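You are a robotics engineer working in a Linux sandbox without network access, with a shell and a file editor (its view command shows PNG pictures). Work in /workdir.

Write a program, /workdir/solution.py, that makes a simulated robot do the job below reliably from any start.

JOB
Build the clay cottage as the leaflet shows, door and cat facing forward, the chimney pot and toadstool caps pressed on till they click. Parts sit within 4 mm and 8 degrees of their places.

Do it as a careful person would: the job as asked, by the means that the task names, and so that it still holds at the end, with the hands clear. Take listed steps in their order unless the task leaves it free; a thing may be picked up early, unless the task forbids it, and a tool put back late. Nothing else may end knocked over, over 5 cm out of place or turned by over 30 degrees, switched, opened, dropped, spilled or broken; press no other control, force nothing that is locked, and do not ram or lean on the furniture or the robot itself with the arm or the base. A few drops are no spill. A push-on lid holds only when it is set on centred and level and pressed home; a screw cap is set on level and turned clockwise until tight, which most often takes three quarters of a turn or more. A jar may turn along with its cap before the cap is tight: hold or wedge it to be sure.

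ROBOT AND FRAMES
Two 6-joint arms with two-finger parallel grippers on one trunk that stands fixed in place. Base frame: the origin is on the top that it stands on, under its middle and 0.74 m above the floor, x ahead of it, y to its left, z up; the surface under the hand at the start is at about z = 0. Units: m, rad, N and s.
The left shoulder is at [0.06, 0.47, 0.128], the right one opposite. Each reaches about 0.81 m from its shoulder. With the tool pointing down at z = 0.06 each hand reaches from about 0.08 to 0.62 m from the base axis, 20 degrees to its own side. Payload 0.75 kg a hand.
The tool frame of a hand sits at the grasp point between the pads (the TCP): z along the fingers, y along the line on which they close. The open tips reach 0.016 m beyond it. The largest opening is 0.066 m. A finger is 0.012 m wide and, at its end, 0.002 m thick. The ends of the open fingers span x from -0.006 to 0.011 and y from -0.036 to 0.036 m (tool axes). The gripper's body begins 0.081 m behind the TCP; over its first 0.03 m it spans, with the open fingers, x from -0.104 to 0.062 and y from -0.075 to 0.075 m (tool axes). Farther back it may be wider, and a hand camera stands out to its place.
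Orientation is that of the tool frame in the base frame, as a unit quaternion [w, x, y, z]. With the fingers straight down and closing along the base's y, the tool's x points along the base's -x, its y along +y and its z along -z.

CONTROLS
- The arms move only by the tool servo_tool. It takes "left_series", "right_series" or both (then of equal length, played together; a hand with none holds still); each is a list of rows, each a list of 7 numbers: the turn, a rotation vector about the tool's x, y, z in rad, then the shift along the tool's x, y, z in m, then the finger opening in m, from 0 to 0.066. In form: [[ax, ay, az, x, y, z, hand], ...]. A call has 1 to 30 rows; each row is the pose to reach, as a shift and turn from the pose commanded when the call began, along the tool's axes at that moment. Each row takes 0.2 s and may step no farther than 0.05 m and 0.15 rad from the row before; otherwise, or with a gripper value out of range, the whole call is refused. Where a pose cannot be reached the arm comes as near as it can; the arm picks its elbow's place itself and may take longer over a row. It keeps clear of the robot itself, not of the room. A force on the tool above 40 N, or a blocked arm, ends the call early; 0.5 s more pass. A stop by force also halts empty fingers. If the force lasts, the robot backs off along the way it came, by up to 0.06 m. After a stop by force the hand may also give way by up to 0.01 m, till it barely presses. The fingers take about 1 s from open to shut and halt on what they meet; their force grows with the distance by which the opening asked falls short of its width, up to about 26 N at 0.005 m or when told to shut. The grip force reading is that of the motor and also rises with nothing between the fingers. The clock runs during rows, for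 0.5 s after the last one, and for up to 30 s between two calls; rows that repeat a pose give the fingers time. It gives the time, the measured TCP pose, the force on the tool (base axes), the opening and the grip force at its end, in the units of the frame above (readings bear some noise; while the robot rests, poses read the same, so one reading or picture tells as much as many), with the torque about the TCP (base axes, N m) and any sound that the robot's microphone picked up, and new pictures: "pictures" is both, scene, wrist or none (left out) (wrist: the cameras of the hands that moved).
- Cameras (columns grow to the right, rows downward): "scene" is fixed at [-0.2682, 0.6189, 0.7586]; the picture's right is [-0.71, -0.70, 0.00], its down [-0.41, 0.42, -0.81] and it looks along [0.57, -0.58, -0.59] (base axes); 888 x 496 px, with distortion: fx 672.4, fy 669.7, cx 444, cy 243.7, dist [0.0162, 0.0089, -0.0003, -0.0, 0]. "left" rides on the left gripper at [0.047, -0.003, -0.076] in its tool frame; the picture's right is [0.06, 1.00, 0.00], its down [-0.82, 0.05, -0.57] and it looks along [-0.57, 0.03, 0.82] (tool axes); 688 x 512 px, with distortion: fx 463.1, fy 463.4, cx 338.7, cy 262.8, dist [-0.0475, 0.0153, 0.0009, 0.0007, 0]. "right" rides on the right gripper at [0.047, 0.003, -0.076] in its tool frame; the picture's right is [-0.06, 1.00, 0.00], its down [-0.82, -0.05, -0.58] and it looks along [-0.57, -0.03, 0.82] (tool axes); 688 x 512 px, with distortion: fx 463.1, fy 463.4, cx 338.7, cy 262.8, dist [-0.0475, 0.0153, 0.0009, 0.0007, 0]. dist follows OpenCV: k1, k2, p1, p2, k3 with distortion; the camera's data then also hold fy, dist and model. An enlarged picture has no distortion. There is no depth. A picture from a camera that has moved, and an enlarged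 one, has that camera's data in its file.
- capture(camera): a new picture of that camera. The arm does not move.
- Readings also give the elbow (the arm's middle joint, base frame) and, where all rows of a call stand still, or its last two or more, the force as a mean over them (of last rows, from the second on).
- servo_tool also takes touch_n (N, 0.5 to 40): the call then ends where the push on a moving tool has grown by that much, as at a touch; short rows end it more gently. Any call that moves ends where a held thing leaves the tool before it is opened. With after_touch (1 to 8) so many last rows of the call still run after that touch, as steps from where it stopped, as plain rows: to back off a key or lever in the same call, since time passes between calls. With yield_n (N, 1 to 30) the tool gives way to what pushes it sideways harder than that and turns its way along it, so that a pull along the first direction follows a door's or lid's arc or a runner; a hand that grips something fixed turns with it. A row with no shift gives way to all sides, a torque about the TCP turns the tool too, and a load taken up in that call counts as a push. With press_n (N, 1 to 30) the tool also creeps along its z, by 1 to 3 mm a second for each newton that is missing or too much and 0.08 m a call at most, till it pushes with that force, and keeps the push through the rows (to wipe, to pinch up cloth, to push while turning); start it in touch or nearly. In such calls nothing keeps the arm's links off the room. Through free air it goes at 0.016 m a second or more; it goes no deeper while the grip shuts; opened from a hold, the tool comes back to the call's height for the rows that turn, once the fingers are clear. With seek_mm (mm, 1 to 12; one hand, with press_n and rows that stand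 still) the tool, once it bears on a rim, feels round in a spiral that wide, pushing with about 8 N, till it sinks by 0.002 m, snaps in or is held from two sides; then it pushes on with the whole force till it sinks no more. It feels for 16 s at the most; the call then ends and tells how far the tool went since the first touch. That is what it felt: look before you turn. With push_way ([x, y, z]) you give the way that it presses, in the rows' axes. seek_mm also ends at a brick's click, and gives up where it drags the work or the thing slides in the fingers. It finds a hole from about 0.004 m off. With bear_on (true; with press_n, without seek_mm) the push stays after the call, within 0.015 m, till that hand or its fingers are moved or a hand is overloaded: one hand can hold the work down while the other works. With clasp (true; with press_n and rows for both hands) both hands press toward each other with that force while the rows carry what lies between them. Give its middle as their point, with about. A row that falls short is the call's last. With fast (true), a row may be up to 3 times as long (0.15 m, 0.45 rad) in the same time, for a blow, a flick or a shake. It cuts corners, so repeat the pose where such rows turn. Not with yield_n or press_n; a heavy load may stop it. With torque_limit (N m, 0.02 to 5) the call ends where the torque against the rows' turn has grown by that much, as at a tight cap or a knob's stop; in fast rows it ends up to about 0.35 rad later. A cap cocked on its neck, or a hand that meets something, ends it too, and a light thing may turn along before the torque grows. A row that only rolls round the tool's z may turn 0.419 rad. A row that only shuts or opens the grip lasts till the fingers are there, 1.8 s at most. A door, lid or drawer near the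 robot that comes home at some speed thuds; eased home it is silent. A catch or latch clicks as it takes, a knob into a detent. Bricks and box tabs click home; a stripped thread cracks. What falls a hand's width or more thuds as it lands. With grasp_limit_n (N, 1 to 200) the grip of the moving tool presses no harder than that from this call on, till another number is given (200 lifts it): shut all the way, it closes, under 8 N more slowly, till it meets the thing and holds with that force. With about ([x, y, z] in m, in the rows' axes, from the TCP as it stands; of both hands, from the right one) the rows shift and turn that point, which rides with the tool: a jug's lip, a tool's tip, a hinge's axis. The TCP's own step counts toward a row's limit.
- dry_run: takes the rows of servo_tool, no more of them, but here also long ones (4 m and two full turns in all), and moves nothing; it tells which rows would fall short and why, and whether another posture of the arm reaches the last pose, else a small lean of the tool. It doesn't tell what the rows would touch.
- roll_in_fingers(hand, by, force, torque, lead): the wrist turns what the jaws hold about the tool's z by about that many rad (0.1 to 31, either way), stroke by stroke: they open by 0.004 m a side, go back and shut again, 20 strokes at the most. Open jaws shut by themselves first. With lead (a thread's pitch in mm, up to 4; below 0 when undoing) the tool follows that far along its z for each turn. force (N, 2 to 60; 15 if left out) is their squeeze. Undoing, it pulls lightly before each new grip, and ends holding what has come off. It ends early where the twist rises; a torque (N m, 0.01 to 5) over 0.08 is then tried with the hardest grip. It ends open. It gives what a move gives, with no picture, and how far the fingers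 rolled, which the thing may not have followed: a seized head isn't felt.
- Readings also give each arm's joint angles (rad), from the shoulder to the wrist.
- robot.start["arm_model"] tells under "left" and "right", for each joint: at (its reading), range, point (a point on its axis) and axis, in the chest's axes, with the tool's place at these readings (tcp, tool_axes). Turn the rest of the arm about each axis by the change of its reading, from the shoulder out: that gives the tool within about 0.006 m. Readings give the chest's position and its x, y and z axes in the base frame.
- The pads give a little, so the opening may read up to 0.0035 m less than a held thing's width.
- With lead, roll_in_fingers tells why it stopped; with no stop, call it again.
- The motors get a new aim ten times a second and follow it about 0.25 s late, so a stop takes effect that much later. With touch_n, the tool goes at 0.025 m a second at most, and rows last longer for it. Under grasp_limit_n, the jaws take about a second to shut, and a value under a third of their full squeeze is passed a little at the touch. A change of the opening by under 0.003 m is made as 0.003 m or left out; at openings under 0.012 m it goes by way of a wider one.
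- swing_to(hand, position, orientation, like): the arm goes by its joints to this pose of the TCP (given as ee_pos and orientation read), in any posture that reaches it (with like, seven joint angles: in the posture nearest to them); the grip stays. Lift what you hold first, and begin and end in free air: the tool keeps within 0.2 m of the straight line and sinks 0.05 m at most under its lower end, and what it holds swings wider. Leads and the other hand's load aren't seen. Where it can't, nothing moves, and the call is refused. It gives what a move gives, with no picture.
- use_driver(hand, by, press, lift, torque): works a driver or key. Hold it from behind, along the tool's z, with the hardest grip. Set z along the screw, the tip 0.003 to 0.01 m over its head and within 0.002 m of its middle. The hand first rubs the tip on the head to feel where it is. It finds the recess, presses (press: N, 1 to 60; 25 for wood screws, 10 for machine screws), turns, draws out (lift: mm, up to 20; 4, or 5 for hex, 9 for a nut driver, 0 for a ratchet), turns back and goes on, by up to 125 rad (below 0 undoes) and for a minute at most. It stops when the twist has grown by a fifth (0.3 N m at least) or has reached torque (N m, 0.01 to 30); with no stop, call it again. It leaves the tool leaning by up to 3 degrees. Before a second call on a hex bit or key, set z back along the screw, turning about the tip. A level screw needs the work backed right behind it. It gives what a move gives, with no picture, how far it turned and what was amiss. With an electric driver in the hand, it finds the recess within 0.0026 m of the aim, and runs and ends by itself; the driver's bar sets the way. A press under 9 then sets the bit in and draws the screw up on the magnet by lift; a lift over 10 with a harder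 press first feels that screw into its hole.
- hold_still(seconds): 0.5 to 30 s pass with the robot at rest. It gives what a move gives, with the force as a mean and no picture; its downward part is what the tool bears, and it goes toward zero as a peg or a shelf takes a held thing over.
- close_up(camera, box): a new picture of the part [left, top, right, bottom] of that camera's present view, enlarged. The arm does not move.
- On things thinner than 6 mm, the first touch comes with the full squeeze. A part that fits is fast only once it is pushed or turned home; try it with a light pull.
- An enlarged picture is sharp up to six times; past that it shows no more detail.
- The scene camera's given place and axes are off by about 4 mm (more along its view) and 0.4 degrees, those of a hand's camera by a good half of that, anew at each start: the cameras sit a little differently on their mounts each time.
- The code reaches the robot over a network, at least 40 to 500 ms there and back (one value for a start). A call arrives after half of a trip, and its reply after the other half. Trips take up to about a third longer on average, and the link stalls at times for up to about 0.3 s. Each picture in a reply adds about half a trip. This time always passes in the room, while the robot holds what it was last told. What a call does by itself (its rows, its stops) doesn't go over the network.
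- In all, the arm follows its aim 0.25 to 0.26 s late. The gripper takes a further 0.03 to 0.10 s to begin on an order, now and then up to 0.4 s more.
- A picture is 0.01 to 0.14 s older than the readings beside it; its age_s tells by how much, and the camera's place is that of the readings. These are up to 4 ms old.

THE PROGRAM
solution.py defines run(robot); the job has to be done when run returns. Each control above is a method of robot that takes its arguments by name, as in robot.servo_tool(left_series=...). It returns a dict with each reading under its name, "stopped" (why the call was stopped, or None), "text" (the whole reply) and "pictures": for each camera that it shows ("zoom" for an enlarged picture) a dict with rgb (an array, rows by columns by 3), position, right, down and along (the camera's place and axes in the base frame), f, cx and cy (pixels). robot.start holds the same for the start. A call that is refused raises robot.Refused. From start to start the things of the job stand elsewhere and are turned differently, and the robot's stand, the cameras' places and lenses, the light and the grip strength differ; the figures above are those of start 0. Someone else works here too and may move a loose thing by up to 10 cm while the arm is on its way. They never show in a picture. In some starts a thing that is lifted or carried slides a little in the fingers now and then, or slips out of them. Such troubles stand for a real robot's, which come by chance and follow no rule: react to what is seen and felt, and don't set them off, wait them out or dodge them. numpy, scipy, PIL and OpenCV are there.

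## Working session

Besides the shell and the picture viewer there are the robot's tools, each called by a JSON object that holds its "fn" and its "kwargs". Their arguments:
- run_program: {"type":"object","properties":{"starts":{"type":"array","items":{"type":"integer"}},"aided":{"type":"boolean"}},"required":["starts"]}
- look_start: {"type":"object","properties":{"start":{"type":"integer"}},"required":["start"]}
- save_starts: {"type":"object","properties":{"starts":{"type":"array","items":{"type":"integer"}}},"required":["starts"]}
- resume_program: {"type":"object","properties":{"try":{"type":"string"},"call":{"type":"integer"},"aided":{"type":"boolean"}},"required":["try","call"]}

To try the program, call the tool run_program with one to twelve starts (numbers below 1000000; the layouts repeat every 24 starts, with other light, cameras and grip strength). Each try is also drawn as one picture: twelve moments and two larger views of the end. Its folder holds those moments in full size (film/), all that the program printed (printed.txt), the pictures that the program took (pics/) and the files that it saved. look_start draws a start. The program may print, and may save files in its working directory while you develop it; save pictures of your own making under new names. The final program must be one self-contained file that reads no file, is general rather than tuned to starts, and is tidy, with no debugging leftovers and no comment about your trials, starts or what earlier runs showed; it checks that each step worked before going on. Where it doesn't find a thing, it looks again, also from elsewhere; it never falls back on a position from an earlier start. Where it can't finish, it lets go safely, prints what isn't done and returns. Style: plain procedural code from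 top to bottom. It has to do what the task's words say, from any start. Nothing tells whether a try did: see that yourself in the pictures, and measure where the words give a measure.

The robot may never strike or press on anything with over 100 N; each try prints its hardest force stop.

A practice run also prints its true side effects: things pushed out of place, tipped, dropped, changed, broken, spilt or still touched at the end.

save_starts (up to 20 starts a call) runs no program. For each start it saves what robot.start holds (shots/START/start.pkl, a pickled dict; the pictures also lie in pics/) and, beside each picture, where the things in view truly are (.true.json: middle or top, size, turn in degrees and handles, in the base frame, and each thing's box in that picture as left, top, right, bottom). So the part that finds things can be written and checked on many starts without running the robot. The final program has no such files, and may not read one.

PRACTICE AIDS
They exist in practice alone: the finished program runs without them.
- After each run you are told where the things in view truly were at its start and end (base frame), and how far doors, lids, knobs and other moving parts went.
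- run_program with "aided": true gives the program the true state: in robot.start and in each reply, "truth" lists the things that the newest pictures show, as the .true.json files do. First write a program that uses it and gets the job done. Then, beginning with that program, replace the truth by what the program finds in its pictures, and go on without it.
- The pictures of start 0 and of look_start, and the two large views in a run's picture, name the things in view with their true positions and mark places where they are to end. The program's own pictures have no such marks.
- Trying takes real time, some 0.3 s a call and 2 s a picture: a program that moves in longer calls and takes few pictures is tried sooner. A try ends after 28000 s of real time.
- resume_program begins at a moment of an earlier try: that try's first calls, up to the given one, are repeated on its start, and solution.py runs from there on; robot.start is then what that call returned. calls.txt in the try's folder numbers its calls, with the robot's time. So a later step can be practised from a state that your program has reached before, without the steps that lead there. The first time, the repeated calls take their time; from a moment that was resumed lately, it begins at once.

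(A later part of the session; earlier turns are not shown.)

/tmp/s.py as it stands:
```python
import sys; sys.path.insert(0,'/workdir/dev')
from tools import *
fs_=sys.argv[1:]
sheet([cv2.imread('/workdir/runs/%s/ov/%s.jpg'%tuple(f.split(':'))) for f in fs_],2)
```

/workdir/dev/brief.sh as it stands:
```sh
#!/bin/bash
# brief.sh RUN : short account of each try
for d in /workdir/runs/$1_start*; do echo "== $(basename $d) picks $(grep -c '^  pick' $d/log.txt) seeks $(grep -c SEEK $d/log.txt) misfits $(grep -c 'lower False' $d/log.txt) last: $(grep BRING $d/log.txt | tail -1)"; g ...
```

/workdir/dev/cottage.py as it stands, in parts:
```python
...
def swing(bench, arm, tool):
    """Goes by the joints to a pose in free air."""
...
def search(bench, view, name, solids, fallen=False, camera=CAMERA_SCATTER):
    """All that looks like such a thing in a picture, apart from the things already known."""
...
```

{"fn": "run_program", "kwargs": {"starts": [0,1,2,4,5,7]}}

```text
start 0: the program ran to its end; ended at 2223 s after 1080 calls; force stops 0; side effects: none; picture: runs/022_start0/film.png
truly, at the start (base frame, m): cottage lawn middle [0.162, -0.131, 0.008], turned 13.0 degrees; battery tea light middle [0.14, 0.02, 0.018], turned 72.0 degrees; blue door wall middle [0.215, 0.004, 0.039], turned 0.0 degrees; window wall middle [0.215, 0.039, 0.039], turned 0.0 degrees; window wall middle [0.215, 0.073, 0.039], turned 0.0 degrees; window wall middle [0.215, 0.107, 0.039], turned 0.0 degrees; corner log middle [0.196, -0.346, 0.039], turned -90.0 degrees; corner log middle [0.196, -0.39, 0.039], turned -90.0 degrees; corner log middle [0.244, -0.346, 0.039], turned -90.0 degrees; corner log middle [0.244, -0.39, 0.039], turned -90.0 degrees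; cottage roof middle [0.383, 0.071, 0.028], turned -69.0 degrees; toadstool stem middle [0.392, -0.391, 0.023], turned 164.0 degrees; toadstool stem middle [0.221, -0.26, 0.023], turned 39.0 degrees; picket fence middle [0.215, 0.175, 0.024], turned 0.0 degrees; picket fence middle [0.215, 0.141, 0.024], turned 0.0 degrees; cat figure middle [0.329, -0.238, 0.026], turned 105.0 degrees
truly, at the end (base frame, m): cottage lawn middle [0.157, -0.143, 0.008], turned 10.0 degrees; battery tea light middle [0.13, -0.133, 0.023], turned 173.0 degrees; blue door wall middle [0.136, -0.17, 0.039], turned 9.0 degrees; window wall middle [0.124, -0.097, 0.039], turned 10.0 degrees; window wall middle [0.095, -0.138, 0.039], turned -80.0 degrees; window wall middle [0.165, -0.127, 0.039], turned -81.0 degrees; corner log middle [0.088, -0.103, 0.039], turned -51.0 degrees; corner log middle [0.1, -0.174, 0.039], turned -21.0 degrees; corner log middle [0.16, -0.091, 0.039], turned -66.0 degrees; corner log middle [0.171, -0.163, 0.039], turned -114.0 degrees; cottage roof middle [0.13, -0.134, 0.094], turned 9.0 degrees; toadstool stem middle [0.208, -0.084, 0.028], turned 56.0 degrees; toadstool stem middle [0.227, -0.127, 0.028], turned 31.0 degrees; picket fence middle [0.199, -0.24, 0.003], turned 9.0 degrees; picket fence middle [0.103, -0.216, 0.024], turned 9.0 degrees; cat figure middle [0.233, -0.181, 0.031], turned 10.0 degrees
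Trying again, because the pot cannot be put there as it is held
Trying again, because the pot may have slid in the fingers
Trying again, because the pot may have slid in the fingers
Trying again, because the pot may have slid in the fingers
Trying again, because the stem is not where it was
Trying again, because the cap is not where it was
Trying again, because the cap may have slid in the fingers
Trying again, because the cap may have slid in the fingers
Trying again, because the fence may have slid in the fingers
Trying again, because the fence may have slid in the fingers
Trying again, because the fence may have slid in the fingers
Trying again, because the fence is not where it was put
Trying again, because the fence is not where it was
Trying again, because the fence is not where it was
Trying again, because the fence is not where it was
Trying again, because the fence is not where it was
Trying again, because the fence is nowhere to be seen
Trying again, because the fence is not where it was
Trying again, because the fence is not where it was
Trying again, because the fence is nowhere to be seen
Trying again, because the fence is not where it was
Trying again, because the fence is not where it was
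Trying again, because the fence is not where it was
GAVE UP the fence could not be fitted
calls 1080 clock 2222.6

start 1: the program ran to its end; ended at 928 s after 570 calls; force stops 0; side effects: cot pot is still touched; picture: runs/022_start1/film.png
truly, at the start (base frame, m): cottage lawn middle [0.335, -0.113, 0.008], turned -101.0 degrees; battery tea light middle [0.099, 0.131, 0.018], turned 47.0 degrees; blue door wall middle [0.215, 0.054, 0.039], turned 0.0 degrees; window wall middle [0.215, 0.089, 0.039], turned 0.0 degrees; window wall middle [0.215, 0.123, 0.039], turned 0.0 degrees; window wall middle [0.215, 0.157, 0.039], turned 0.0 degrees; corner log middle [0.196, -0.296, 0.039], turned -90.0 degrees; corner log middle [0.196, -0.34, 0.039], turned -90.0 degrees; corner log middle [0.244, -0.296, 0.039], turned -90.0 degrees; corner log middle [0.244, -0.34, 0.039], turned -90.0 degrees; cottage roof middle [0.35, 0.252, 0.028], turned 146.0 degrees; toadstool stem middle [0.329, -0.249, 0.023], turned 116.0 degrees; toadstool stem middle [0.255, -0.444, 0.023], turned -103.0 degrees; picket fence middle [0.215, 0.225, 0.024], turned 0.0 degrees; picket fence middle [0.215, 0.191, 0.024], turned 0.0 degrees; cat figure middle [0.021, -0.147, 0.026], turned 128.0 degrees
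truly, at the end (base frame, m): cottage lawn middle [0.335, -0.113, 0.008], turned -101.0 degrees; blue door wall middle [0.318, -0.084, 0.039], turned -101.0 degrees; window wall middle [0.361, -0.055, 0.039], turned -11.0 degrees; corner log middle [0.396, -0.063, 0.039], turned -26.0 degrees; corner log middle [0.325, -0.049, 0.039], turned -146.0 degrees; corner log middle [0.313, -0.119, 0.039], turned -131.0 degrees; cottage roof middle [0.354, -0.091, 0.094], turned -101.0 degrees; toadstool stem middle [0.329, -0.249, 0.023], turned 116.0 degrees; toadstool stem middle [0.255, -0.444, 0.023], turned -103.0 degrees; picket fence middle [0.215, 0.225, 0.024], turned 0.0 degrees; picket fence middle [0.215, 0.191, 0.024], turned 0.0 degrees; cat figure middle [0.021, -0.147, 0.026], turned 128.0 degrees; chimney pot middle [0.376, -0.133, 0.176], turned 169.0 degrees; toadstool cap middle [0.437, -0.31, 0.009], turned 61.0 degrees; toadstool cap middle [0.433, -0.488, 0.009], turned 71.0 degrees; clay cottage leaflet middle [0.578, -0.106, 0.133], turned -89.0 degrees
Trying again, because the light may have slid in the fingers
Trying again, because the wall may have slid in the fingers
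Trying again, because the wall may have slid in the fingers
Trying again, because the wall may have slid in the fingers
Trying again, because the wall may have slid in the fingers
Trying again, because the wall may have slid in the fingers
Trying again, because the pot may have slid in the fingers
Trying again, because the pot may have slid in the fingers
Trying again, because the pot may have slid in the fingers
Trying again, because the lawn is not where it was
Trying again, because the lawn is not where it was
Trying again, because the lawn is not where it was
Trying again, because the lawn is not where it was
Trying again, because the lawn is not where it was
Trying again, because the lawn is not where it was
Trying again, because the lawn is not where it was
Trying again, because the lawn is not where it was
Trying again, because the lawn is not where it was
Trying again, because the lawn is not where it was
Trying again, because the lawn is not where it was
Trying again, because the lawn is not where it was
Trying again, because the lawn is not where it was
GAVE UP the pot could not be fitted
calls 570 clock 928.1

start 2: the program ran to its end; ended at 1268 s after 774 calls; force stops 0; side effects: none; picture: runs/022_start2/film.png
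truly, at the start (base frame, m): cottage lawn middle [0.267, -0.117, 0.008], turned -86.0 degrees; battery tea light middle [0.349, 0.201, 0.018], turned 86.0 degrees; blue door wall middle [0.215, 0.054, 0.039], turned 0.0 degrees; window wall middle [0.215, 0.089, 0.039], turned 0.0 degrees; window wall middle [0.215, 0.123, 0.039], turned 0.0 degrees; window wall middle [0.215, 0.157, 0.039], turned 0.0 degrees; corner log middle [0.196, -0.296, 0.039], turned -90.0 degrees; corner log middle [0.196, -0.34, 0.039], turned -90.0 degrees; corner log middle [0.244, -0.296, 0.039], turned -90.0 degrees; corner log middle [0.244, -0.34, 0.039], turned -90.0 degrees; cottage roof middle [0.355, 0.062, 0.028], turned -78.0 degrees; toadstool stem middle [-0.01, -0.246, 0.023], turned 115.0 degrees; toadstool stem middle [0.406, -0.224, 0.023], turned -111.0 degrees; picket fence middle [0.215, 0.225, 0.024], turned 0.0 degrees; picket fence middle [0.215, 0.191, 0.024], turned 0.0 degrees; cat figure middle [0.331, -0.32, 0.026], turned -19.0 degrees
truly, at the end (base frame, m): cottage lawn middle [0.267, -0.117, 0.008], turned -86.0 degrees; blue door wall middle [0.243, -0.093, 0.039], turned -86.0 degrees; window wall middle [0.316, -0.088, 0.039], turned -86.0 degrees; window wall middle [0.277, -0.055, 0.039], turned 4.0 degrees; corner log middle [0.313, -0.052, 0.039], turned -41.0 degrees; corner log middle [0.242, -0.057, 0.039], turned -131.0 degrees; corner log middle [0.247, -0.129, 0.039], turned -116.0 degrees; cottage roof middle [0.279, -0.092, 0.094], turned -86.0 degrees; toadstool stem middle [0.275, -0.189, 0.028], turned -126.0 degrees; picket fence middle [0.205, -0.137, 0.024], turned -86.0 degrees; picket fence middle [0.2, -0.055, 0.024],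 turned -87.0 degrees; cat figure middle [0.22, -0.189, 0.031], turned -86.0 degrees; chimney pot middle [0.311, -0.126, 0.12], turned 81.0 degrees; toadstool cap middle [0.275, -0.189, 0.052], turned -42.0 degrees; orange t-shirt middle [0.288, 0.585, 0.022], its own corners (two of the hem, then the upper outer ends) [[0.338, 0.608, 0.003], [0.284, 0.579, 0.002], [0.256, 0.647, 0.001], [0.332, 0.47, 0.002]], the middle of its top edge [0.243, 0.55, 0.002], 22% lying open; button box middle [0.275, -0.651, 0.014], turned -85.0 degrees
Trying again, because the pot may have slid in the fingers
Trying again, because the pot may have slid in the fingers
Trying again, because the pot may have slid in the fingers
inspect [('door', np.float64(0.9), np.float64(0.9), [None, None]), ('wall', np.float64(1.0), np.float64(0.4), [None, None]), ('wall', np.float64(1.2), np.float64(0.4), [None, None]), ('wall', np.float64(1.6), np.float64(0.6), [None, None]), ('fence', np.float64(1.4), np.float64(1.0), [0.53, 0.3]), ('fence', np.float64(1.7), np.float64(0.4), [0.53, 0.3]), ('log', np.float64(0.4), np.float64(0.3), [None, None]), ('log', np.float64(0.1), np.float64(0.2), [None, None]), ('log', np.float64(0.3), np.float64(0.1), [None, None]), ('log', np.float64(0.6), np.float64(0.1), [None, None]), ('roof', np.float64(2.3), np.float64(0.4), [0.7, 0.64]), ('pot', np.float64(1.4), np.float64(0.9), [0.56, 0.52]), ('cat', np.float64(0.4), np.float64(1.1), [0.46, 0.47]), ('light', np.float64(0.7), np.float64(1.3), [None, None]), ('stem', np.float64(1.5), np.float64(0.5), [None, None]), ('cap', np.float64(2.2), np.float64(0.8), [0.51, 0.49]), ('stem', np.float64(0.5), np.float64(0.2), [None, None]), ('cap', np.float64(0.6), np.float64(1.1), [0.54, 0.47])]
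calls 750 clock 1267.6

start 4: the program ran to its end; ended at 1506 s after 934 calls; force stops 0; side effects: none; picture: runs/022_start4/film.png
truly, at the start (base frame, m): cottage lawn middle [0.31, -0.127, 0.008], turned -74.0 degrees; battery tea light middle [0.032, 0.167, 0.018], turned 60.0 degrees; blue door wall middle [0.215, 0.054, 0.039], turned 0.0 degrees; window wall middle [0.215, 0.089, 0.039], turned 0.0 degrees; window wall middle [0.215, 0.123, 0.039], turned 0.0 degrees; window wall middle [0.215, 0.157, 0.039], turned 0.0 degrees; corner log middle [0.196, -0.296, 0.039], turned -90.0 degrees; corner log middle [0.196, -0.34, 0.039], turned -90.0 degrees; corner log middle [0.244, -0.296, 0.039], turned -90.0 degrees; corner log middle [0.244, -0.34, 0.039], turned -90.0 degrees; cottage roof middle [0.472, 0.22, 0.028], turned 151.0 degrees; toadstool stem middle [0.354, -0.412, 0.023], turned -175.0 degrees; toadstool stem middle [0.381, -0.276, 0.023], turned 43.0 degrees; picket fence middle [0.215, 0.225, 0.024], turned 0.0 degrees; picket fence middle [0.215, 0.191, 0.024], turned 0.0 degrees; cat figure middle [0.164, -0.187, 0.026], turned -27.0 degrees
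truly, at the end (base frame, m): cottage lawn middle [0.31, -0.127, 0.008], turned -74.0 degrees; battery tea light middle [0.317, -0.098, 0.023], turned -175.0 degrees; blue door wall middle [0.282, -0.109, 0.039], turned -74.0 degrees; window wall middle [0.352, -0.089, 0.039], turned -74.0 degrees; window wall middle [0.308, -0.064, 0.039], turned 16.0 degrees; corner log middle [0.343, -0.054, 0.039], turned -29.0 degrees; corner log middle [0.274, -0.074, 0.039], turned -119.0 degrees; cottage roof middle [0.319, -0.1, 0.094], turned -74.0 degrees; picket fence middle [0.255, -0.16, 0.024], turned -74.0 degrees; picket fence middle [0.232, -0.081, 0.024], turned -74.0 degrees; cat figure middle [0.28, -0.207, 0.031], turned -74.0 degrees; chimney pot middle [0.358, -0.126, 0.12], turned 73.0 degrees; toadstool cap middle [0.334, -0.195, 0.052], turned 156.0 degrees; orange t-shirt middle [0.288, 0.585, 0.022], its own corners (two of the hem, then the upper outer ends) [[0.338, 0.608, 0.003], [0.284, 0.579, 0.002], [0.256, 0.647, 0.001], [0.332, 0.47, 0.002]], the middle of its top edge [0.243, 0.55, 0.002], 22% lying open; button box middle [0.275, -0.651, 0.014], turned -85.0 degrees; magnet box middle [0.18, -0.651, 0.015], turned -94.0 degrees
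Trying again, because the door may have slid in the fingers
Trying again, because the pot may have slid in the fingers
Trying again, because the pot may have slid in the fingers
Trying again, because the pot may have slid in the fingers
Trying again, because the pot may have slid in the fingers
Trying again, because the pot may have slid in the fingers
Trying again, because the pot may have slid in the fingers
inspect [('door', np.float64(1.9), np.float64(1.8), [None, None]), ('wall', np.float64(0.9), np.float64(0.3), [None, None]), ('wall', np.float64(0.8), np.float64(0.5), [None, None]), ('wall', np.float64(0.9), np.float64(0.7), [None, None]), ('fence', np.float64(0.6), np.float64(0.6), [0.69, 0.29]), ('fence', np.float64(1.7), np.float64(0.5), [0.57, 0.29]), ('log', np.float64(0.6), np.float64(0.2), [None, None]), ('log', np.float64(0.3), np.float64(0.1), [None, None]), ('log', np.float64(0.5), np.float64(0.2), [None, None]), ('log', np.float64(0.6), np.float64(0.3), [None, None]), ('roof', np.float64(2.1), np.float64(0.3), [0.72, 0.66]), ('pot', np.float64(1.3), np.float64(0.2), [0.6, 0.58]), ('cat', np.float64(0.6), np.float64(0.9), [0.5, 0.47]), ('light', np.float64(0.3), np.float64(0.3), [None, None]), ('stem', np.float64(0.9), np.float64(0.2), [None, None]), ('cap', np.float64(1.3), np.float64(1.2), [0.55, 0.52]), ('stem', np.float64(0.5), np.float64(0.3), [None, None]), ('cap', np.float64(1.1), np.float64(0.7), [0.64, 0.55])]
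calls 902 clock 1506.1

start 5: the program ran to its end; ended at 1547 s after 875 calls; force stops 0; side effects: none; picture: runs/022_start5/film.png
truly, at the start (base frame, m): cottage lawn middle [0.178, -0.155, 0.008], turned 180.0 degrees; battery tea light middle [0.061, 0.07, 0.018], turned 24.0 degrees; blue door wall middle [0.215, 0.054, 0.039], turned 0.0 degrees; window wall middle [0.215, 0.089, 0.039], turned 0.0 degrees; window wall middle [0.215, 0.123, 0.039], turned 0.0 degrees; window wall middle [0.215, 0.157, 0.039], turned 0.0 degrees; corner log middle [0.196, -0.296, 0.039], turned -90.0 degrees; corner log middle [0.196, -0.34, 0.039], turned -90.0 degrees; corner log middle [0.244, -0.296, 0.039], turned -90.0 degrees; corner log middle [0.244, -0.34, 0.039], turned -90.0 degrees; cottage roof middle [0.357, 0.111, 0.028], turned 50.0 degrees; toadstool stem middle [0.305, -0.242, 0.023], turned -93.0 degrees; toadstool stem middle [0.143, -0.269, 0.023], turned -105.0 degrees; picket fence middle [0.215, 0.225, 0.024], turned 0.0 degrees; picket fence middle [0.215, 0.191, 0.024], turned 0.0 degrees; cat figure middle [0.295, -0.308, 0.026], turned 174.0 degrees
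truly, at the end (base frame, m): cottage lawn middle [0.179, -0.152, 0.008], turned -179.0 degrees; blue door wall middle [0.204, -0.127, 0.039], turned -179.0 degrees; corner log middle [0.24, -0.129, 0.039], turned -122.0 degrees; corner log middle [0.168, -0.131, 0.039], turned -103.0 degrees; cottage roof middle [0.203, -0.163, 0.094], turned -173.0 degrees; toadstool stem middle [0.12, -0.203, 0.028], turned 91.0 degrees; toadstool stem middle [0.108, -0.157, 0.028], turned 174.0 degrees; picket fence middle [0.162, -0.09, 0.024], turned 1.0 degrees; picket fence middle [0.244, -0.088, 0.024], turned 1.0 degrees; cat figure middle [0.11, -0.102, 0.031], turned -178.0 degrees; chimney pot middle [0.171, -0.197, 0.12], turned -52.0 degrees; toadstool cap middle [0.108, -0.157, 0.052], turned 84.0 degrees; toadstool cap middle [0.12, -0.203, 0.052], turned -101.0 degrees; orange t-shirt middle [0.288, 0.585, 0.022], its own corners (two of the hem, then the upper outer ends) [[0.338, 0.609, 0.003], [0.284, 0.579, 0.002], [0.255, 0.647, 0.001], [0.332, 0.47, 0.002]], the middle of its top edge [0.243, 0.55, 0.002], 22% lying open; button box middle [0.275, -0.651, 0.014], turned -85.0 degrees; magnet box middle [0.18, -0.651, 0.015], turned -94.0 degrees
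Trying again, because the wall may have slid in the fingers
Trying again, because the wall may have slid in the fingers
Trying again, because the wall cannot be put there as it is held
Trying again, because the pot may have slid in the fingers
Trying again, because the pot may have slid in the fingers
Trying again, because the pot may have slid in the fingers
Trying again, because the stem may have slid in the fingers
inspect [('door', np.float64(1.3), np.float64(0.3), [None, None]), ('wall', np.float64(0.6), np.float64(0.3), [None, None]), ('wall', np.float64(1.0), np.float64(0.3), [None, None]), ('wall', np.float64(0.6), np.float64(0.3), [None, None]), ('fence', np.float64(0.8), np.float64(1.5), [0.35, 0.61]), ('fence', np.float64(0.9), np.float64(0.8), [0.38, 0.39]), ('log', np.float64(0.4), np.float64(0.2), [None, None]), ('log', np.float64(0.4), np.float64(0.1), [None, None]), ('log', np.float64(0.4), np.float64(0.1), [None, None]), ('log', np.float64(0.5), np.float64(0.3), [None, None]), ('roof', np.float64(4.2), np.float64(5.5), [0.63, 0.7]), ('pot', np.float64(1.2), np.float64(2.1), [0.42, 0.39]), ('cat', np.float64(0.9), np.float64(0.9), [0.5, 0.52]), ('light', np.float64(0.2), np.float64(0.7), [None, None]), ('stem', np.float64(0.6), np.float64(0.1), [None, None]), ('cap', np.float64(1.4), np.float64(0.6), [0.52, 0.5]), ('stem', np.float64(0.6), np.float64(0.3), [None, None]), ('cap', np.float64(1.5), np.float64(0.8), [0.45, 0.52])]
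calls 875 clock 1547.2

start 7: the program ran to its end; ended at 1836 s after 857 calls; force stops 0; side effects: cot cap1 is still touched; picture: runs/022_start7/film.png
truly, at the start (base frame, m): cottage lawn middle [0.286, -0.109, 0.008], turned -89.0 degrees; battery tea light middle [0.493, 0.159, 0.018], turned 115.0 degrees; blue door wall middle [0.265, 0.054, 0.039], turned 0.0 degrees; window wall middle [0.265, 0.089, 0.039], turned 0.0 degrees; window wall middle [0.265, 0.123, 0.039], turned 0.0 degrees; window wall middle [0.265, 0.157, 0.039], turned 0.0 degrees; corner log middle [0.246, -0.296, 0.039], turned -90.0 degrees; corner log middle [0.246, -0.34, 0.039], turned -90.0 degrees; corner log middle [0.294, -0.296, 0.039], turned -90.0 degrees; corner log middle [0.294, -0.34, 0.039], turned -90.0 degrees; cottage roof middle [0.387, 0.089, 0.028], turned -83.0 degrees; toadstool stem middle [0.325, -0.444, 0.023], turned -18.0 degrees; toadstool stem middle [0.429, -0.263, 0.023], turned 114.0 degrees; cat figure middle [0.44, -0.097, 0.026], turned -175.0 degrees; chimney pot middle [0.401, -0.215, 0.009], turned -127.0 degrees; toadstool cap middle [0.401, -0.443, 0.009], turned 150.0 degrees
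truly, at the end (base frame, m): cottage lawn middle [0.286, -0.108, 0.008], turned -89.0 degrees; blue door wall middle [0.263, -0.083, 0.039], turned -89.0 degrees; window wall middle [0.3, -0.046, 0.039], turned 1.0 degrees; window wall middle [0.301, -0.119, 0.039], turned 2.0 degrees; corner log middle [0.336, -0.046, 0.039], turned -54.0 degrees; corner log middle [0.264, -0.047, 0.039], turned -134.0 degrees; corner log middle [0.338, -0.118, 0.039], turned -121.0 degrees; corner log middle [0.266, -0.12, 0.039], turned -123.0 degrees; cottage roof middle [0.3, -0.083, 0.094], turned -88.0 degrees; toadstool stem middle [0.292, -0.179, 0.028], turned -20.0 degrees; toadstool stem middle [0.337, -0.167, 0.028], turned 125.0 degrees; picket fence middle [0.265, 0.225, 0.024], turned 0.0 degrees; picket fence middle [0.265, 0.191, 0.024], turned 0.0 degrees; cat figure middle [0.44, -0.097, 0.026], turned -175.0 degrees; chimney pot middle [0.331, -0.119, 0.12], turned -78.0 degrees; toadstool cap middle [0.337, -0.168, 0.092], turned 68.0 degrees
Trying again, because the wall cannot be put there as it is held
Trying again, because the pot may have slid in the fingers
Trying again, because the pot may have slid in the fingers
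Trying again, because the pot may have slid in the fingers
Trying again, because the cap may have slid in the fingers
Trying again, because the cap may have slid in the fingers
Trying again, because the cap may have slid in the fingers
Trying again, because the cap may have slid in the fingers
Trying again, because the cap may have slid in the fingers
Trying again, because the cap may have slid in the fingers
GAVE UP the cap could not be fitted
calls 857 clock 1835.9
```

```bash
cd /workdir; dev/brief.sh 022
```

```text
== 022_start0 picks 30 seeks 4 misfits 1 last: BRING fence #747
#399 pot cannot be put there as it is held;#402 pot may have slid in fingers;#410 pot may have slid in fingers;#418 pot may have slid in fingers;#521 stem is not where it was;  find stem #522 t=1135;#603 cap is not where it was;  find cap #604 t=1302;#624 cap may have slid in fingers;#635 cap may have slid in fingers;#770 fence may have slid in fingers;#787 fence may have slid in fingers;#796 fence may have slid in fingers;#863 fence is not where it was put;  find fence #863 t=1829;#869 fence is

GAVE UP the fence could not be fitted
calls 1080 clock 2222.6
== 022_start1 picks 13 seeks 0 misfits 0 last: BRING pot #467
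#47 light may have slid in fingers;#243 wall may have slid in fingers;#254 wall may have slid in fingers;#265 wall may have slid in fingers;#301 wall may have slid in fingers;#401 wall may have slid in fingers;#488 pot may have slid in fingers;#495 pot may have slid in fingers;#502 pot may have slid in fingers;#509 lawn is not where it was;  find lawn #510 t=823;#514 lawn is not where it was;  find lawn #515 t=832;#519 lawn is not where it was;  find lawn #520 t=841;#524 lawn is not where it was

GAVE UP the pot could not be fitted
calls 570 clock 928.1
== 022_start2 picks 19 seeks 1 misfits 0 last: BRING fence #698
#404 pot may have slid in fingers;#412 pot may have slid in fingers;#424 pot may have slid in fingers;

calls 750 clock 1267.6
== 022_start4 picks 22 seeks 1 misfits 1 last: BRING fence #856
#213 door may have slid in fingers;#495 pot may have slid in fingers;#504 pot may have slid in fingers;#514 pot may have slid in fingers;#552 pot may have slid in fingers;#564 pot may have slid in fingers;#579 pot may have slid in fingers;

calls 902 clock 1506.1
== 022_start5 picks 22 seeks 1 misfits 1 last: BRING fence #839
#302 wall may have slid in fingers;#310 wall may have slid in fingers;#349 wall cannot be put there as it is held;#498 pot may have slid in fingers;#506 pot may have slid in fingers;#514 pot may have slid in fingers;#588 stem may have slid in fingers;

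calls 875 clock 1547.2
== 022_start7 picks 18 seeks 15 misfits 10 last: BRING cap #581
#282 wall cannot be put there as it is held;#455 pot may have slid in fingers;#464 pot may have slid in fingers;#471 pot may have slid in fingers;#681 cap may have slid in fingers;#691 cap may have slid in fingers;#701 cap may have slid in fingers;#799 cap may have slid in fingers;#827 cap may have slid in fingers;#837 cap may have slid in fingers;

GAVE UP the cap could not be fitted
calls 857 clock 1835.9
```

```bash
cd /workdir
python3 - <<'E'
import re,glob,numpy as np,collections
np.set_printoptions(precision=1,suppress=True,linewidth=200)
D=collections.defaultdict(list)
for f in sorted(glob.glob('runs/022*/log.txt')):
    first=False
    for l in open(f):
        if l.startswith('  pick'): first=True
        m=re.search(r'SIDE (\w+) (\w+) vs taken \[(.*?)\] \[(.*?)\] vs own \[(.*?)\] \[(.*?)\] \[(.*)\]',l)
        if m:
            v=[np.array(m.group(i).split(),float) for i in (3,4,5,6)]; sc=[float(x) for x in m.group(7).split(',') if 'None' not in x]
            if m.group(2)=='False': print('FAIL',f[5:15],m.group(1),sc); continue
            D[m.group(1),first].append(np.r_[np.linalg.norm(v[0][:2]),v[0][2],np.linalg.norm(v[1]),np.linalg.norm(v[2][:2]),v[2][2],np.linalg.norm(v[3]),10*max(sc[1:])]); first=False
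for k in sorted(D):
    a=np.array(D[k]); print(k,len(a),'rms',np.sqrt((a**2).mean(0)),'max',abs(a).max(0),'zmean %.1f'%a[:,1].mean(),'minscore %.1f'%a[:,6].min())
E
python3 -c "
import cv2,glob
fs=sorted(glob.glob('/workdir/runs/022_start2/film/*')); print(fs[-3:]); im=cv2.imread('/workdir/runs/022_start2/film.png'); print(im.shape); h=im.shape[0]; cv2.imwrite('/workdir/v/a.png',im[int(h*.55):])"
```

```text
FAIL 022_start0 stem [0.78, 0.15, 0.07, 0.16, 0.11, 0.09, 0.08, 0.11, 0.09, 0.04]
FAIL 022_start0 stem [0.79, 0.12, 0.11, 0.07, 0.12, 0.03, 0.1, 0.03, 0.1, 0.06]
FAIL 022_start0 stem [0.71, 0.1, 0.09, 0.09, 0.05, 0.11, 0.07, 0.1, 0.06, 0.07]
FAIL 022_start0 fence [0.77, 0.14, 0.06, 0.14, 0.06, 0.08, 0.05, 0.05, 0.03, 0.02]
FAIL 022_start0 fence [0.78, 0.05, 0.07, 0.07, 0.07, 0.08, 0.06, 0.07, 0.08, 0.04]
FAIL 022_start0 fence [0.78, 0.04, 0.07, 0.14, 0.06, 0.08, 0.06, 0.05, 0.03, 0.03]
FAIL 022_start0 fence [0.8, 0.12, 0.04, 0.05, 0.06, 0.06, 0.05, 0.03, 0.03, 0.01]
FAIL 022_start0 fence [0.8, 0.08, 0.07, 0.07, 0.07, 0.05, 0.06, 0.03, 0.09, 0.06]
('cap', False) 15 rms [0.2 0.6 2.2 0.3 0.7 2.2 6.6] max [0.4 1.6 4.5 0.6 1.6 4.5 7.3] zmean -0.2 minscore 3.6
('cap', True) 11 rms [0.5 1.6 2.  0.5 1.3 2.  6.3] max [0.8 2.3 5.  0.8 1.9 5.  7.6] zmean 1.5 minscore 3.4
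('cat', False) 1 rms [1.  0.3 1.9 1.9 1.2 3.4 5.2] max [1.  0.3 1.9 1.9 1.2 3.4 5.2] zmean 0.3 minscore 5.2
('cat', True) 5 rms [0.4 0.4 1.4 0.4 0.4 1.4 5. ] max [0.7 0.6 2.1 0.6 0.8 2.6 6.3] zmean 0.1 minscore 3.1
('door', False) 1 rms [0.6 0.2 0.5 0.3 0.5 0.4 3.8] max [0.6 0.2 0.5 0.3 0.5 0.4 3.8] zmean 0.2 minscore 3.8
('door', True) 6 rms [0.5 1.7 0.8 0.6 1.6 0.9 3.5] max [0.7 2.8 1.7 0.9 2.8 1.5 4. ] zmean 0.7 minscore 2.8
('fence', False) 4 rms [0.6 1.3 1.4 0.6 1.3 1.4 1.9] max [0.9 2.2 2.5 0.9 2.2 2.5 2.5] zmean 1.2 minscore 1.7
('fence', True) 8 rms [2.1 3.  2.1 2.1 2.9 1.9 3.8] max [5.3 7.1 3.8 5.6 6.9 3.6 4.5] zmean 2.0 minscore 1.6
('light', False) 1 rms [0.4 0.1 1.8 0.4 0.1 1.8 2.8] max [0.4 0.1 1.8 0.4 0.1 1.8 2.8] zmean -0.1 minscore 2.8
('light', True) 6 rms [0.6 1.  1.5 0.6 0.9 1.5 4.2] max [1.  1.3 3.5 1.1 1.3 3.5 5.4] zmean 0.9 minscore 2.5
('log', True) 24 rms [0.5 1.6 0.5 0.4 1.5 0.5 7.9] max [1.  2.3 1.2 0.7 2.3 0.9 8.3] zmean 1.5 minscore 7.1
('pot', False) 20 rms [0.5 0.2 4.  0.5 0.2 4.  5.8] max [ 1.5  0.6 11.9  1.5  0.6 11.9  6.9] zmean -0.0 minscore 4.0
('pot', True) 8 rms [1.7 1.5 3.8 1.6 1.7 4.  5.5] max [2.5 2.6 7.  2.3 2.6 6.9 6.6] zmean 1.3 minscore 4.2
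('roof', True) 7 rms [0.5 1.2 0.8 0.7 1.3 0.8 5.9] max [0.7 1.5 1.1 0.8 1.5 1.  6.9] zmean 1.1 minscore 4.3
('stem', False) 2 rms [3.2 0.8 6.7 3.1 0.9 6.2 3.5] max [4.5 1.1 8.7 4.3 0.9 8.4 3.8] zmean 0.6 minscore 3.1
('stem', True) 9 rms [0.6 1.1 1.4 0.6 1.  1.5 3.8] max [1.4 1.4 2.2 1.2 1.4 2.1 5.2] zmean 1.0 minscore 2.1
('wall', False) 6 rms [11.5  2.7 11.2 11.5  2.9 11.2  4.4] max [27.5  6.6 26.9 27.7  7.1 26.8  5.5] zmean 1.0 minscore 3.1
('wall', True) 28 rms [1.6 2.3 1.2 1.6 2.2 1.3 3.8] max [4.3 3.4 3.1 4.3 3.3 3.3 5.3] zmean 1.9 minscore 2.8
['/workdir/runs/022_start2/film/09_902s.png', '/workdir/runs/022_start2/film/10_1113s.png', '/workdir/runs/022_start2/film/11_1268s.png']
(1000, 1280, 3)
```

View /workdir/v/a.png

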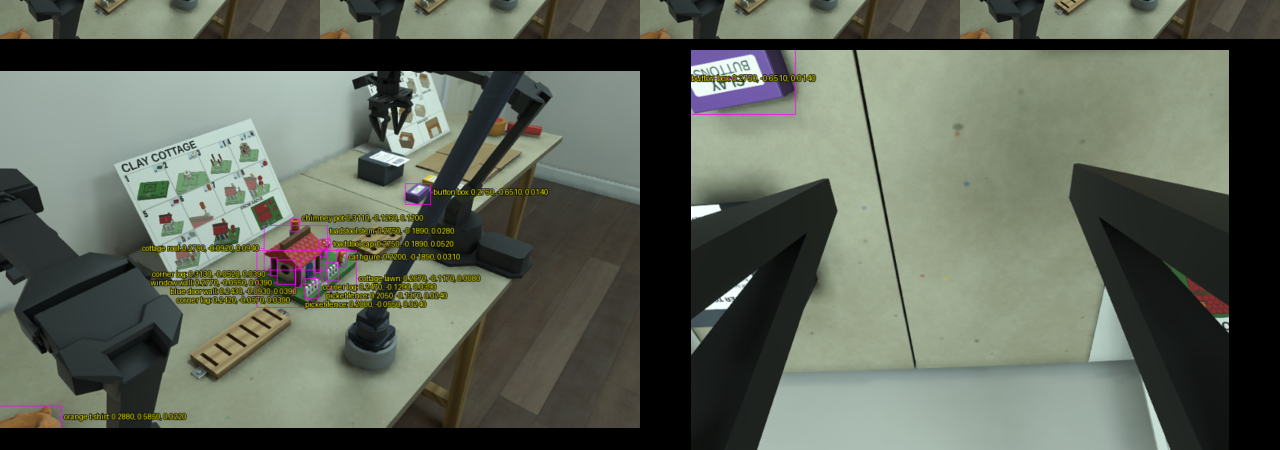

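```bash
cd /workdir && for s in 0 1 2 4 5 7; do grep "SIDE \(wall\|fence\|stem\)\|SIDE door" runs/022_start$s/log.txt | grep True | sed 's/ vs own.*//; s/ *SIDE //; s/True vs taken//; s/  */ /g' | tr '\n' ';'; echo; echo; done
```

```text
door [-0.5 -0.4 1.5] [-0.3 -0.2 -0. ];wall [-0.4 -0.5 1.9] [-0.4 -0.7 -0.1];wall [-1.1 0.6 2.1] [ 0.5 -0.4 0.2];wall [-0.4 0.8 1.9] [0.6 0. 0.3];stem [-0.3 -0. 1.1] [-0. -0.1 -0. ];fence [-0. -1.5 0.7] [-1.4 0. 0.1];fence [ 0. -5.3 7.1] [-3.8 -0. 0. ];fence [ 0. -0.4 2.2] [-0.5 -0. 0.1];fence [ 0. -0.5 0.8] [-2.5 0. 0.1];fence [0. 0.3 0.6] [1.1 0. 0. ];fence [-0. 0.9 1.1] [ 0.5 0. -0. ];

door [ 0.4 -0.2 1.2] [-0.2 0.3 0.2];wall [0.2 1.4 2.9] [ 1.2 -0.7 0.3];wall [-0. 0.6 -0.3] [0.5 0. 0.1];wall [-0.1 0.2 -0.1] [ 0.1 0.1 -0. ];wall [-0.1 0.3 -0.1] [0.2 0. 0.1];wall [-1. -0.2 2.4] [-0.2 -0.1 -0. ];wall [-0.8 1.4 1.5] [ 1.1 -0.8 0.8];wall [0.1 1.5 2.4] [ 1.3 -0.3 0.3];wall [-0.5 -0.2 2.3] [-0.2 -0.9 0.1];

door [0.3 0.2 1. ] [ 0.1 -1.7 -0. ];wall [0. 0.8 1.4] [ 0.6 -1.2 0.2];wall [-0.4 0.8 1.5] [ 0.7 -1. 0.2];wall [-0.2 0.5 1.9] [ 0.4 -0.3 -0. ];wall [-0.3 -0.1 2.1] [-0.1 -0.9 0. ];stem [-0.3 -0. 1. ] [-0. 1.3 0. ];stem [-0.3 -0. 1.4] [-0. -1.6 -0. ];fence [-0. -0.6 1.9] [ 0.6 -0. 0.2];fence [0. 0.5 2.5] [-0.5 0. -0. ];

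door [ 0.4 -0.3 2.8] [-0.3 -0.4 0.2];door [-0. 0.6 0.2] [0.5 0.1 0.1];wall [-0.8 0.6 0.9] [ 0.6 -0.7 0.2];wall [-1.1 0.5 2.6] [ 0.4 -0.5 0. ];wall [-2.6 -0.4 3.3] [-0.3 0.4 -0. ];wall [-1.2 0.7 2.6] [ 0.6 -0.4 0. ];wall [-1.6 -0.3 3.4] [-0.2 -0.1 -0. ];stem [-0.1 0. 0.4] [ 0. 1.3 -0. ];stem [ 0. -0. 0.8] [ 0. 1.2 -0. ];fence [ 0. -1.9 1.1] [-2.9 -0. 0.4];fence [0. 0.2 2. ] [-0.6 -0.1 -0.2];

door [-0.6 -0.3 -2.3] [-0.3 0.8 -0. ];wall [-0.2 0.7 2.5] [ 0.6 -0.3 0. ];wall [-0.8 -0.3 3.1] [-0.3 -0.8 -0.1];wall [0.2 0.7 1.9] [ 0.6 -0.3 -0.3];wall [27.5 0.7 6.6] [ 0.6 -26.9 -0. ];wall [-4.8 0.3 -0.3] [ 0.2 4.2 -0.4];wall [-4.2 0.9 -1.8] [ 0.8 2.6 -0.2];wall [-0.9 -0.5 3.3] [-0.5 -0.9 -0.1];wall [-0.3 0.6 1.1] [ 0.5 -1. 0.3];stem [-1.4 -0. 1.3] [ 0. 2.2 -0. ];stem [ 0.5 -0. 0. ] [-0. -3.7 -0. ];stem [ 0.5 -0. 1.3] [-0. -0.4 -0. ];fence [-0. 0.2 -1.1] [ 2.7 0. -0.3];fence [-0. -0.2 1.6] [ 0.9 0. -0.2];

door [-0.1 0.3 -0. ] [ 0.3 -0. -0.1];wall [-0.9 0.7 1.7] [ 0.6 -1.1 0.2];wall [-2.8 0.6 0.1] [0.6 2.8 0.1];wall [-4.2 1.1 -3.1] [ 0.9 3. -0.2];wall [-1.8 -0.7 2.1] [-0.6 0.8 -0.1];wall [-0.6 1.1 2.9] [ 1. -0.1 -0.2];wall [-0.5 -0.9 2.3] [-0.8 -1.3 -0.1];stem [ 0.4 -0. 0.9] [ 0. -1.1 -0. ];stem [ 0.4 -0. 1.2] [-0. -2.2 -0. ];stem [-4.5 -0. 1.1] [-0. 8.7 0. ];
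```

```bash
cd /workdir && grep -B22 "27.5" runs/022_start5/log.txt | cut -c1-170; echo; grep -B26 "fence is not where it was put" runs/022_start0/log.txt | cut -c1-170; echo; grep -A50 "BRING cap #581" runs/022_start7/log.txt | cut -c1-170 | tail -36
```

```text
      glide #287 free by [ 5.8 -2.4 -7.9] miss [-1.1  0.5 -0. ] F [-0.6, -1.0, 2.5] 
      glide #288 free by [  9.2  -0.5 -13.8] miss [-0.7 -0.5  0.3] F [-0.9, -1.5, 1.8] 
      glide #289 free by [  6.8   0.5 -10.6] miss [-0.5 -0.2  0.4] F [-0.4, -0.4, 1.8] 
      glide #291 TOUCH by [ 0.  0. 19.] miss [-0.8  0.9 -0.7] F [-0.2, 0.0, -4.8] 
      glide #292 free by [ 0.  0. 25.] miss [ 0.1  0.8 -1.3] F [-0.1, -0.4, -4.4] 
   snap #293 left
    load wall True w4.8 | s0.36 n137 sh0.39 st1.3 [-0.   0.1 -0. ] [-0.1 -0.  -0. ] | s0.41 n139 sh0.40 st1.3 [ 9.4 -0.2 -0.8] [-0.4 -8.3 -0.3]
  examine #293
   snap #296 right
    SIDE wall True vs taken [0.2 0.7 1.9] [ 0.6 -0.3 -0.3] vs own [0.2 0.7 1.9] [ 0.7 -0.3 -0.2] [0.65, 0.33, 0.32, 0.34, 0.22, 0.2, 0.08, 0.07, 0.06, 0.06]
  put wall #297 t=522
   snap #299 left
    load wall True w4.8 | s0.56 n148 sh0.42 st2.4 [-0.2  0.  -0.6] [-0.1 -0.1  0.4] | s0.60 n129 sh0.37 st1.4 [-3.  -0.2 -3.2] [-0.3  3.1  0.5]
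    obs lawn s0.43 n498 sh0.38 st2.5 [-1.3 -0.3  1.2] [ 0.  -0.3  0.1] 
      glide #300 free by [ 1.2  0.8 -7. ] miss [-1.2 -0.9  7.7] F [4.6, -14.1, 4.0] 
      glide #301 free by [  1.2   0.9 -45.2] miss [-4.5 -5.5  6.8] F [0.4, -5.7, 4.7] 
   snap #302 left
    load wall False w4.8 | s0.37 n154 sh0.43 st1.9 [ 0.   0.1 -0.2] [-0.2 -0.  -0. ] | s0.51 n137 sh0.40 st2.3 [15.9 -0.6 -2. ] [ -0.8 -15.3   0.3]
 TROUBLE #302 the wall may have slid in the fingers
      glide #304 TOUCH by [ 0.  0. 45.] miss [ 0.8  2.5 -7.5] F [-3.7, 11.2, -3.2] 
  examine #304
   snap #307 right
    SIDE wall True vs taken [27.5  0.7  6.6] [  0.6 -26.9  -0. ] vs own [27.7  0.5  7.1] [  0.6 -26.8  -0.4] [0.63, 0.19, 0.31, 0.09, 0.28, 0.05, 0.29, 0.04, 0.19, 0.06]

      glide #847 TOUCH by [-1.1 -2.3 -9.4] miss [-0.1  6.2  7.7] F [-3.2, 1.0, 19.7] 
      glide #848 TOUCH by [ 0.1 -6.2  2. ] miss [-0.6 -1.1 -1.2] F [-0.4, 2.5, -2.8] 
   STOPPED #849 servo_tool stopped in row 3 (right hand): it sank and bears again, or is held from two sides; the commanded pose is now the measured one None
   SEEK [  9.29  -6.06 -19.05] ['the right tool went since the first touch: [0.0075, -0.0073, -0.0191]']
   lower True
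      glide #851 TOUCH by [ 1.9 -7.8 12.7] miss [ 0.2 -1.9 -2.5] F [2.0, 3.8, -2.7] 
      glide #852 TOUCH by [  4.3 -18.   29.7] miss [-0.7 -5.7 -5.6] F [1.2, -0.4, -3.0] 
   snap #854 right
    obs lawn s0.70 n197 sh0.52 st0.3 [ 0.3 -0.2 -0.2] [-0.1 -0.1  0. ] 
    part fence None [0. 0. 0.] [0. 0. 0.]
    part roof s0.67 n205 sh0.30 st2.4 [-0.1  2.4 -0.8] [ 0.  -0.2  0.2]
   snap #856 right
   snap #857 right
    obs lawn s0.51 n183 sh0.60 st0.6 [-0.2 -0.1  0.6] [0.1 0.  0.1] 
    part fence None [0. 0. 0.] [0. 0. 0.]
    part roof s0.59 n218 sh0.27 st3.3 [ 0.  -4.3 -0.4] [ 0.2  0.1 -0.4]
   snap #859 right
   snap #860 right
    obs lawn s0.48 n121 sh0.42 st0.8 [0.5 0.1 0.1] [ 0.  0. -0.] 
    part fence None [0. 0. 0.] [0. 0. 0.]
    part roof s0.61 n299 sh0.43 st0.6 [-0.4 -0.   0.1] [0.1 0.  0.2]
   snap #862 right
   snap #863 right
    obs lawn s0.54 n114 sh0.31 st0.2 [ 0.1  0.4 -0.6] [-0.1  0.  -0. ] 
    part fence None [0. 0. 0.] [0. 0. 0.]
    part roof s0.62 n234 sh0.21 st2.7 [-0.2 -1.1  0.9] [-0.   0.  -0.2]
 TROUBLE #863 the fence is not where it was put

  put cap #597 t=1171
   snap #600 right
    load cap True w30.3 | s0.60 n112 sh0.74 st2.7 [ 0.4 -0.  -0.7] [-0.   0.4  0. ] | s0.64 n109 sh0.72 st0.5 [ 0.4 -0.  -1.1] [-0.1  2.1  0.1]
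    obs lawn s0.67 n171 sh0.31 st2.0 [1.  3.7 2. ] [-0.6 -0.2  0.2] 
    part roof s0.46 n105 sh0.13 st4.7 [ 1.4 -3.9 -1.1] [-0.1 -0.1 -0.5]
    part stem None [0. 0. 0.] [-0.  0. -0.]
      glide #601 free by [ 4.2 -1.  -7. ] miss [-1.   0.1 -0.3] F [-3.4, -2.8, 0.5] 
      glide #602 free by [  1.   -0.1 -19.9] miss [ 0.8 -0.3  0.2] F [1.0, 0.0, 2.0] 
   snap #603 right
    load cap True w30.3 | s0.68 n111 sh0.73 st3.0 [ 0.4  0.  -0.9] [-0.   0.4  0. ] | s0.70 n109 sh0.72 st0.5 [ 0.4  0.  -1.1] [-0.1  1.7  0.1]
    obs lawn s0.65 n123 sh0.20 st0.5 [ 0.   0.3 -0.2] [ 0.1  0.1 -0. ] 
    part roof s0.56 n181 sh0.20 st2.2 [-0.7  0.  -0.5] [ 0.4 -0.3 -0. ]
    part stem None [0. 0. 0.] [-0.  0. -0.]
      glide #604 free by [-0.4  0.3 -5.5] miss [ 0.1 -0.2  0.4] F [0.0, 0.4, 2.7] 
      glide #605 free by [-0.1  0.2 -3.9] miss [-0.2 -0.4 -0.1] F [0.1, 1.4, 2.3] 
      glide #606 TOUCH by [ 0.2  0.4 -5.4] miss [2.4 2.  4.9] F [1.5, -0.1, 10.3] 
      glide #607 TOUCH by [-2.4 -2.   2. ] miss [ 0.8 -0.7 -0.6] F [0.9, -0.1, -3.8] 
   SEEK [ 4.57  4.95 -1.18] ['the right tool went since the first touch: [0.0013, 0.0009, 0.0001]']
   lower False
      glide #609 TOUCH by [ 0.  0. 15.] miss [-4.2 -3.6 -8.4] F [0.2, 0.6, -4.6] 
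      glide #610 TOUCH by [-6.5 -0.2 29.4] miss [-3.3 -1.9 -7.9] F [0.0, 0.0, -4.1] 
  examine #610
   snap #614 left
    SIDE cap True vs taken [-0.1 -0.   0.1] [-0.1  0.4  0. ] vs own [-0.5 -0.   1. ] [-0. -0. -0.] [0.64, 0.69, 0.69, 0.69, 0.53, 0.59, 0.49, 0.5, 0.52, 0.42]
 plan cap right cost 1.4 grip 10.0 to stem [ 0.  0. 38.] cpu 0.6
  put cap #615 t=1222
   snap #618 right
    load cap True w30.3 | s0.59 n111 sh0.73 st2.7 [ 0.4  0.  -0.8] [-0.   0.4  0. ] | s0.64 n109 sh0.72 st0.5 [ 0.4  0.  -1.2] [-0.1  1.9  0.2]
    obs lawn s0.69 n167 sh0.30 st0.6 [ 0.  -0.1  0.1] [-0.  -0.1  0. ] 
    part roof s0.63 n130 sh0.16 st0.8 [ 0.2 -0.  -0.2] [0.1 0.1 0.1]
    part stem None [0. 0. 0.] [-0.  0. -0.]
      glide #619 free by [ 0.3 -0.7 -7. ] miss [ 0.6 -0.2 -0.2] F [1.3, 0.1, 2.1] 
      glide #620 free by [ -0.6   0.2 -21. ] miss [0.1 0.1 0.1] F [0.8, 0.8, 2.2] 
   snap #621 right
    load cap True w30.3 | s0.69 n113 sh0.74 st3.2 [ 0.4  0.1 -0.9] [-0.   0.4  0. ] | s0.70 n110 sh0.72 st0.5 [ 0.5  0.1 -1.2] [-0.   1.4  0.1]
    obs lawn s0.68 n117 sh0.19 st0.7 [-0.1 -0.4 -0. ] [-0.   0.   0.1] 
```

```bash
cd /workdir && ls runs/022_start0/ov | grep jpg | sort -n | tail -62 | head -30 | tr '\n' ' '; python3 /tmp/s.py 022_start5:299 022_start5:302 022_start7:600 022_start7:603 022_start1:509 022_start1:488; grep -B3 -A3 "5.3  7.1" runs/022_start0/log.txt | cut -c1-160;  grep -B5 "TROUBLE #509" runs/022_start1/log.txt | cut -c1-160
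```

```text
949.jpg 951.jpg 953.jpg 955.jpg 957.jpg 959.jpg 961.jpg 963.jpg 965.jpg 967.jpg 969.jpg 972.jpg 974.jpg 976.jpg 978.jpg 980.jpg 983.jpg 985.jpg 987.jpg 989.jpg 991.jpg 993.jpg 995.jpg 997.jpg 1000.jpg 1002.jpg 1004.jpg 1006.jpg 1008.jpg 1010.jpg    snap #762 left
    SIDE fence False vs taken [-0.1  0.3  0.1] [-0.2 -0.1  0. ] vs own [0. 0. 0.] [-0.  0.  0.] [0.78, 0.04, 0.07, 0.14, 0.06, 0.08, 0.06, 0.05, 0.03, 0.03]
   snap #766 left
    SIDE fence True vs taken [ 0.  -5.3  7.1] [-3.8 -0.   0. ] vs own [ 0.1 -5.6  6.9] [-3.6  0.   0. ] [0.77, 0.16, 0.07, 0.14, 0.07, 0.09, 0.08, 0.06, 0.08, 0
  put fence #767 t=1608
   snap #770 right
    load fence False w43.2 | s0.15 n453 sh0.62 st4.3 [ 0.2  0.2 -1.4] [ 0.2 -0.2  0. ] | s0.45 n403 sh0.59 st2.8 [-0.1  6.1 -6.8] [3.2 0.  0.1]
  put pot #507 t=819
   snap #509 right
    load pot False w17.4 | s0.37 n153 sh0.67 st3.0 [ 0.   0.2 -0.9] [ 0.1  0.1 -0. ] | s0.63 n138 sh0.62 st1.3 [ 0.5  0.2 -0.9] [0.7 6.  0.1]
    obs lawn None None 
    obs lawn None None (7, 6)
 TROUBLE #509 the lawn is not where it was
```

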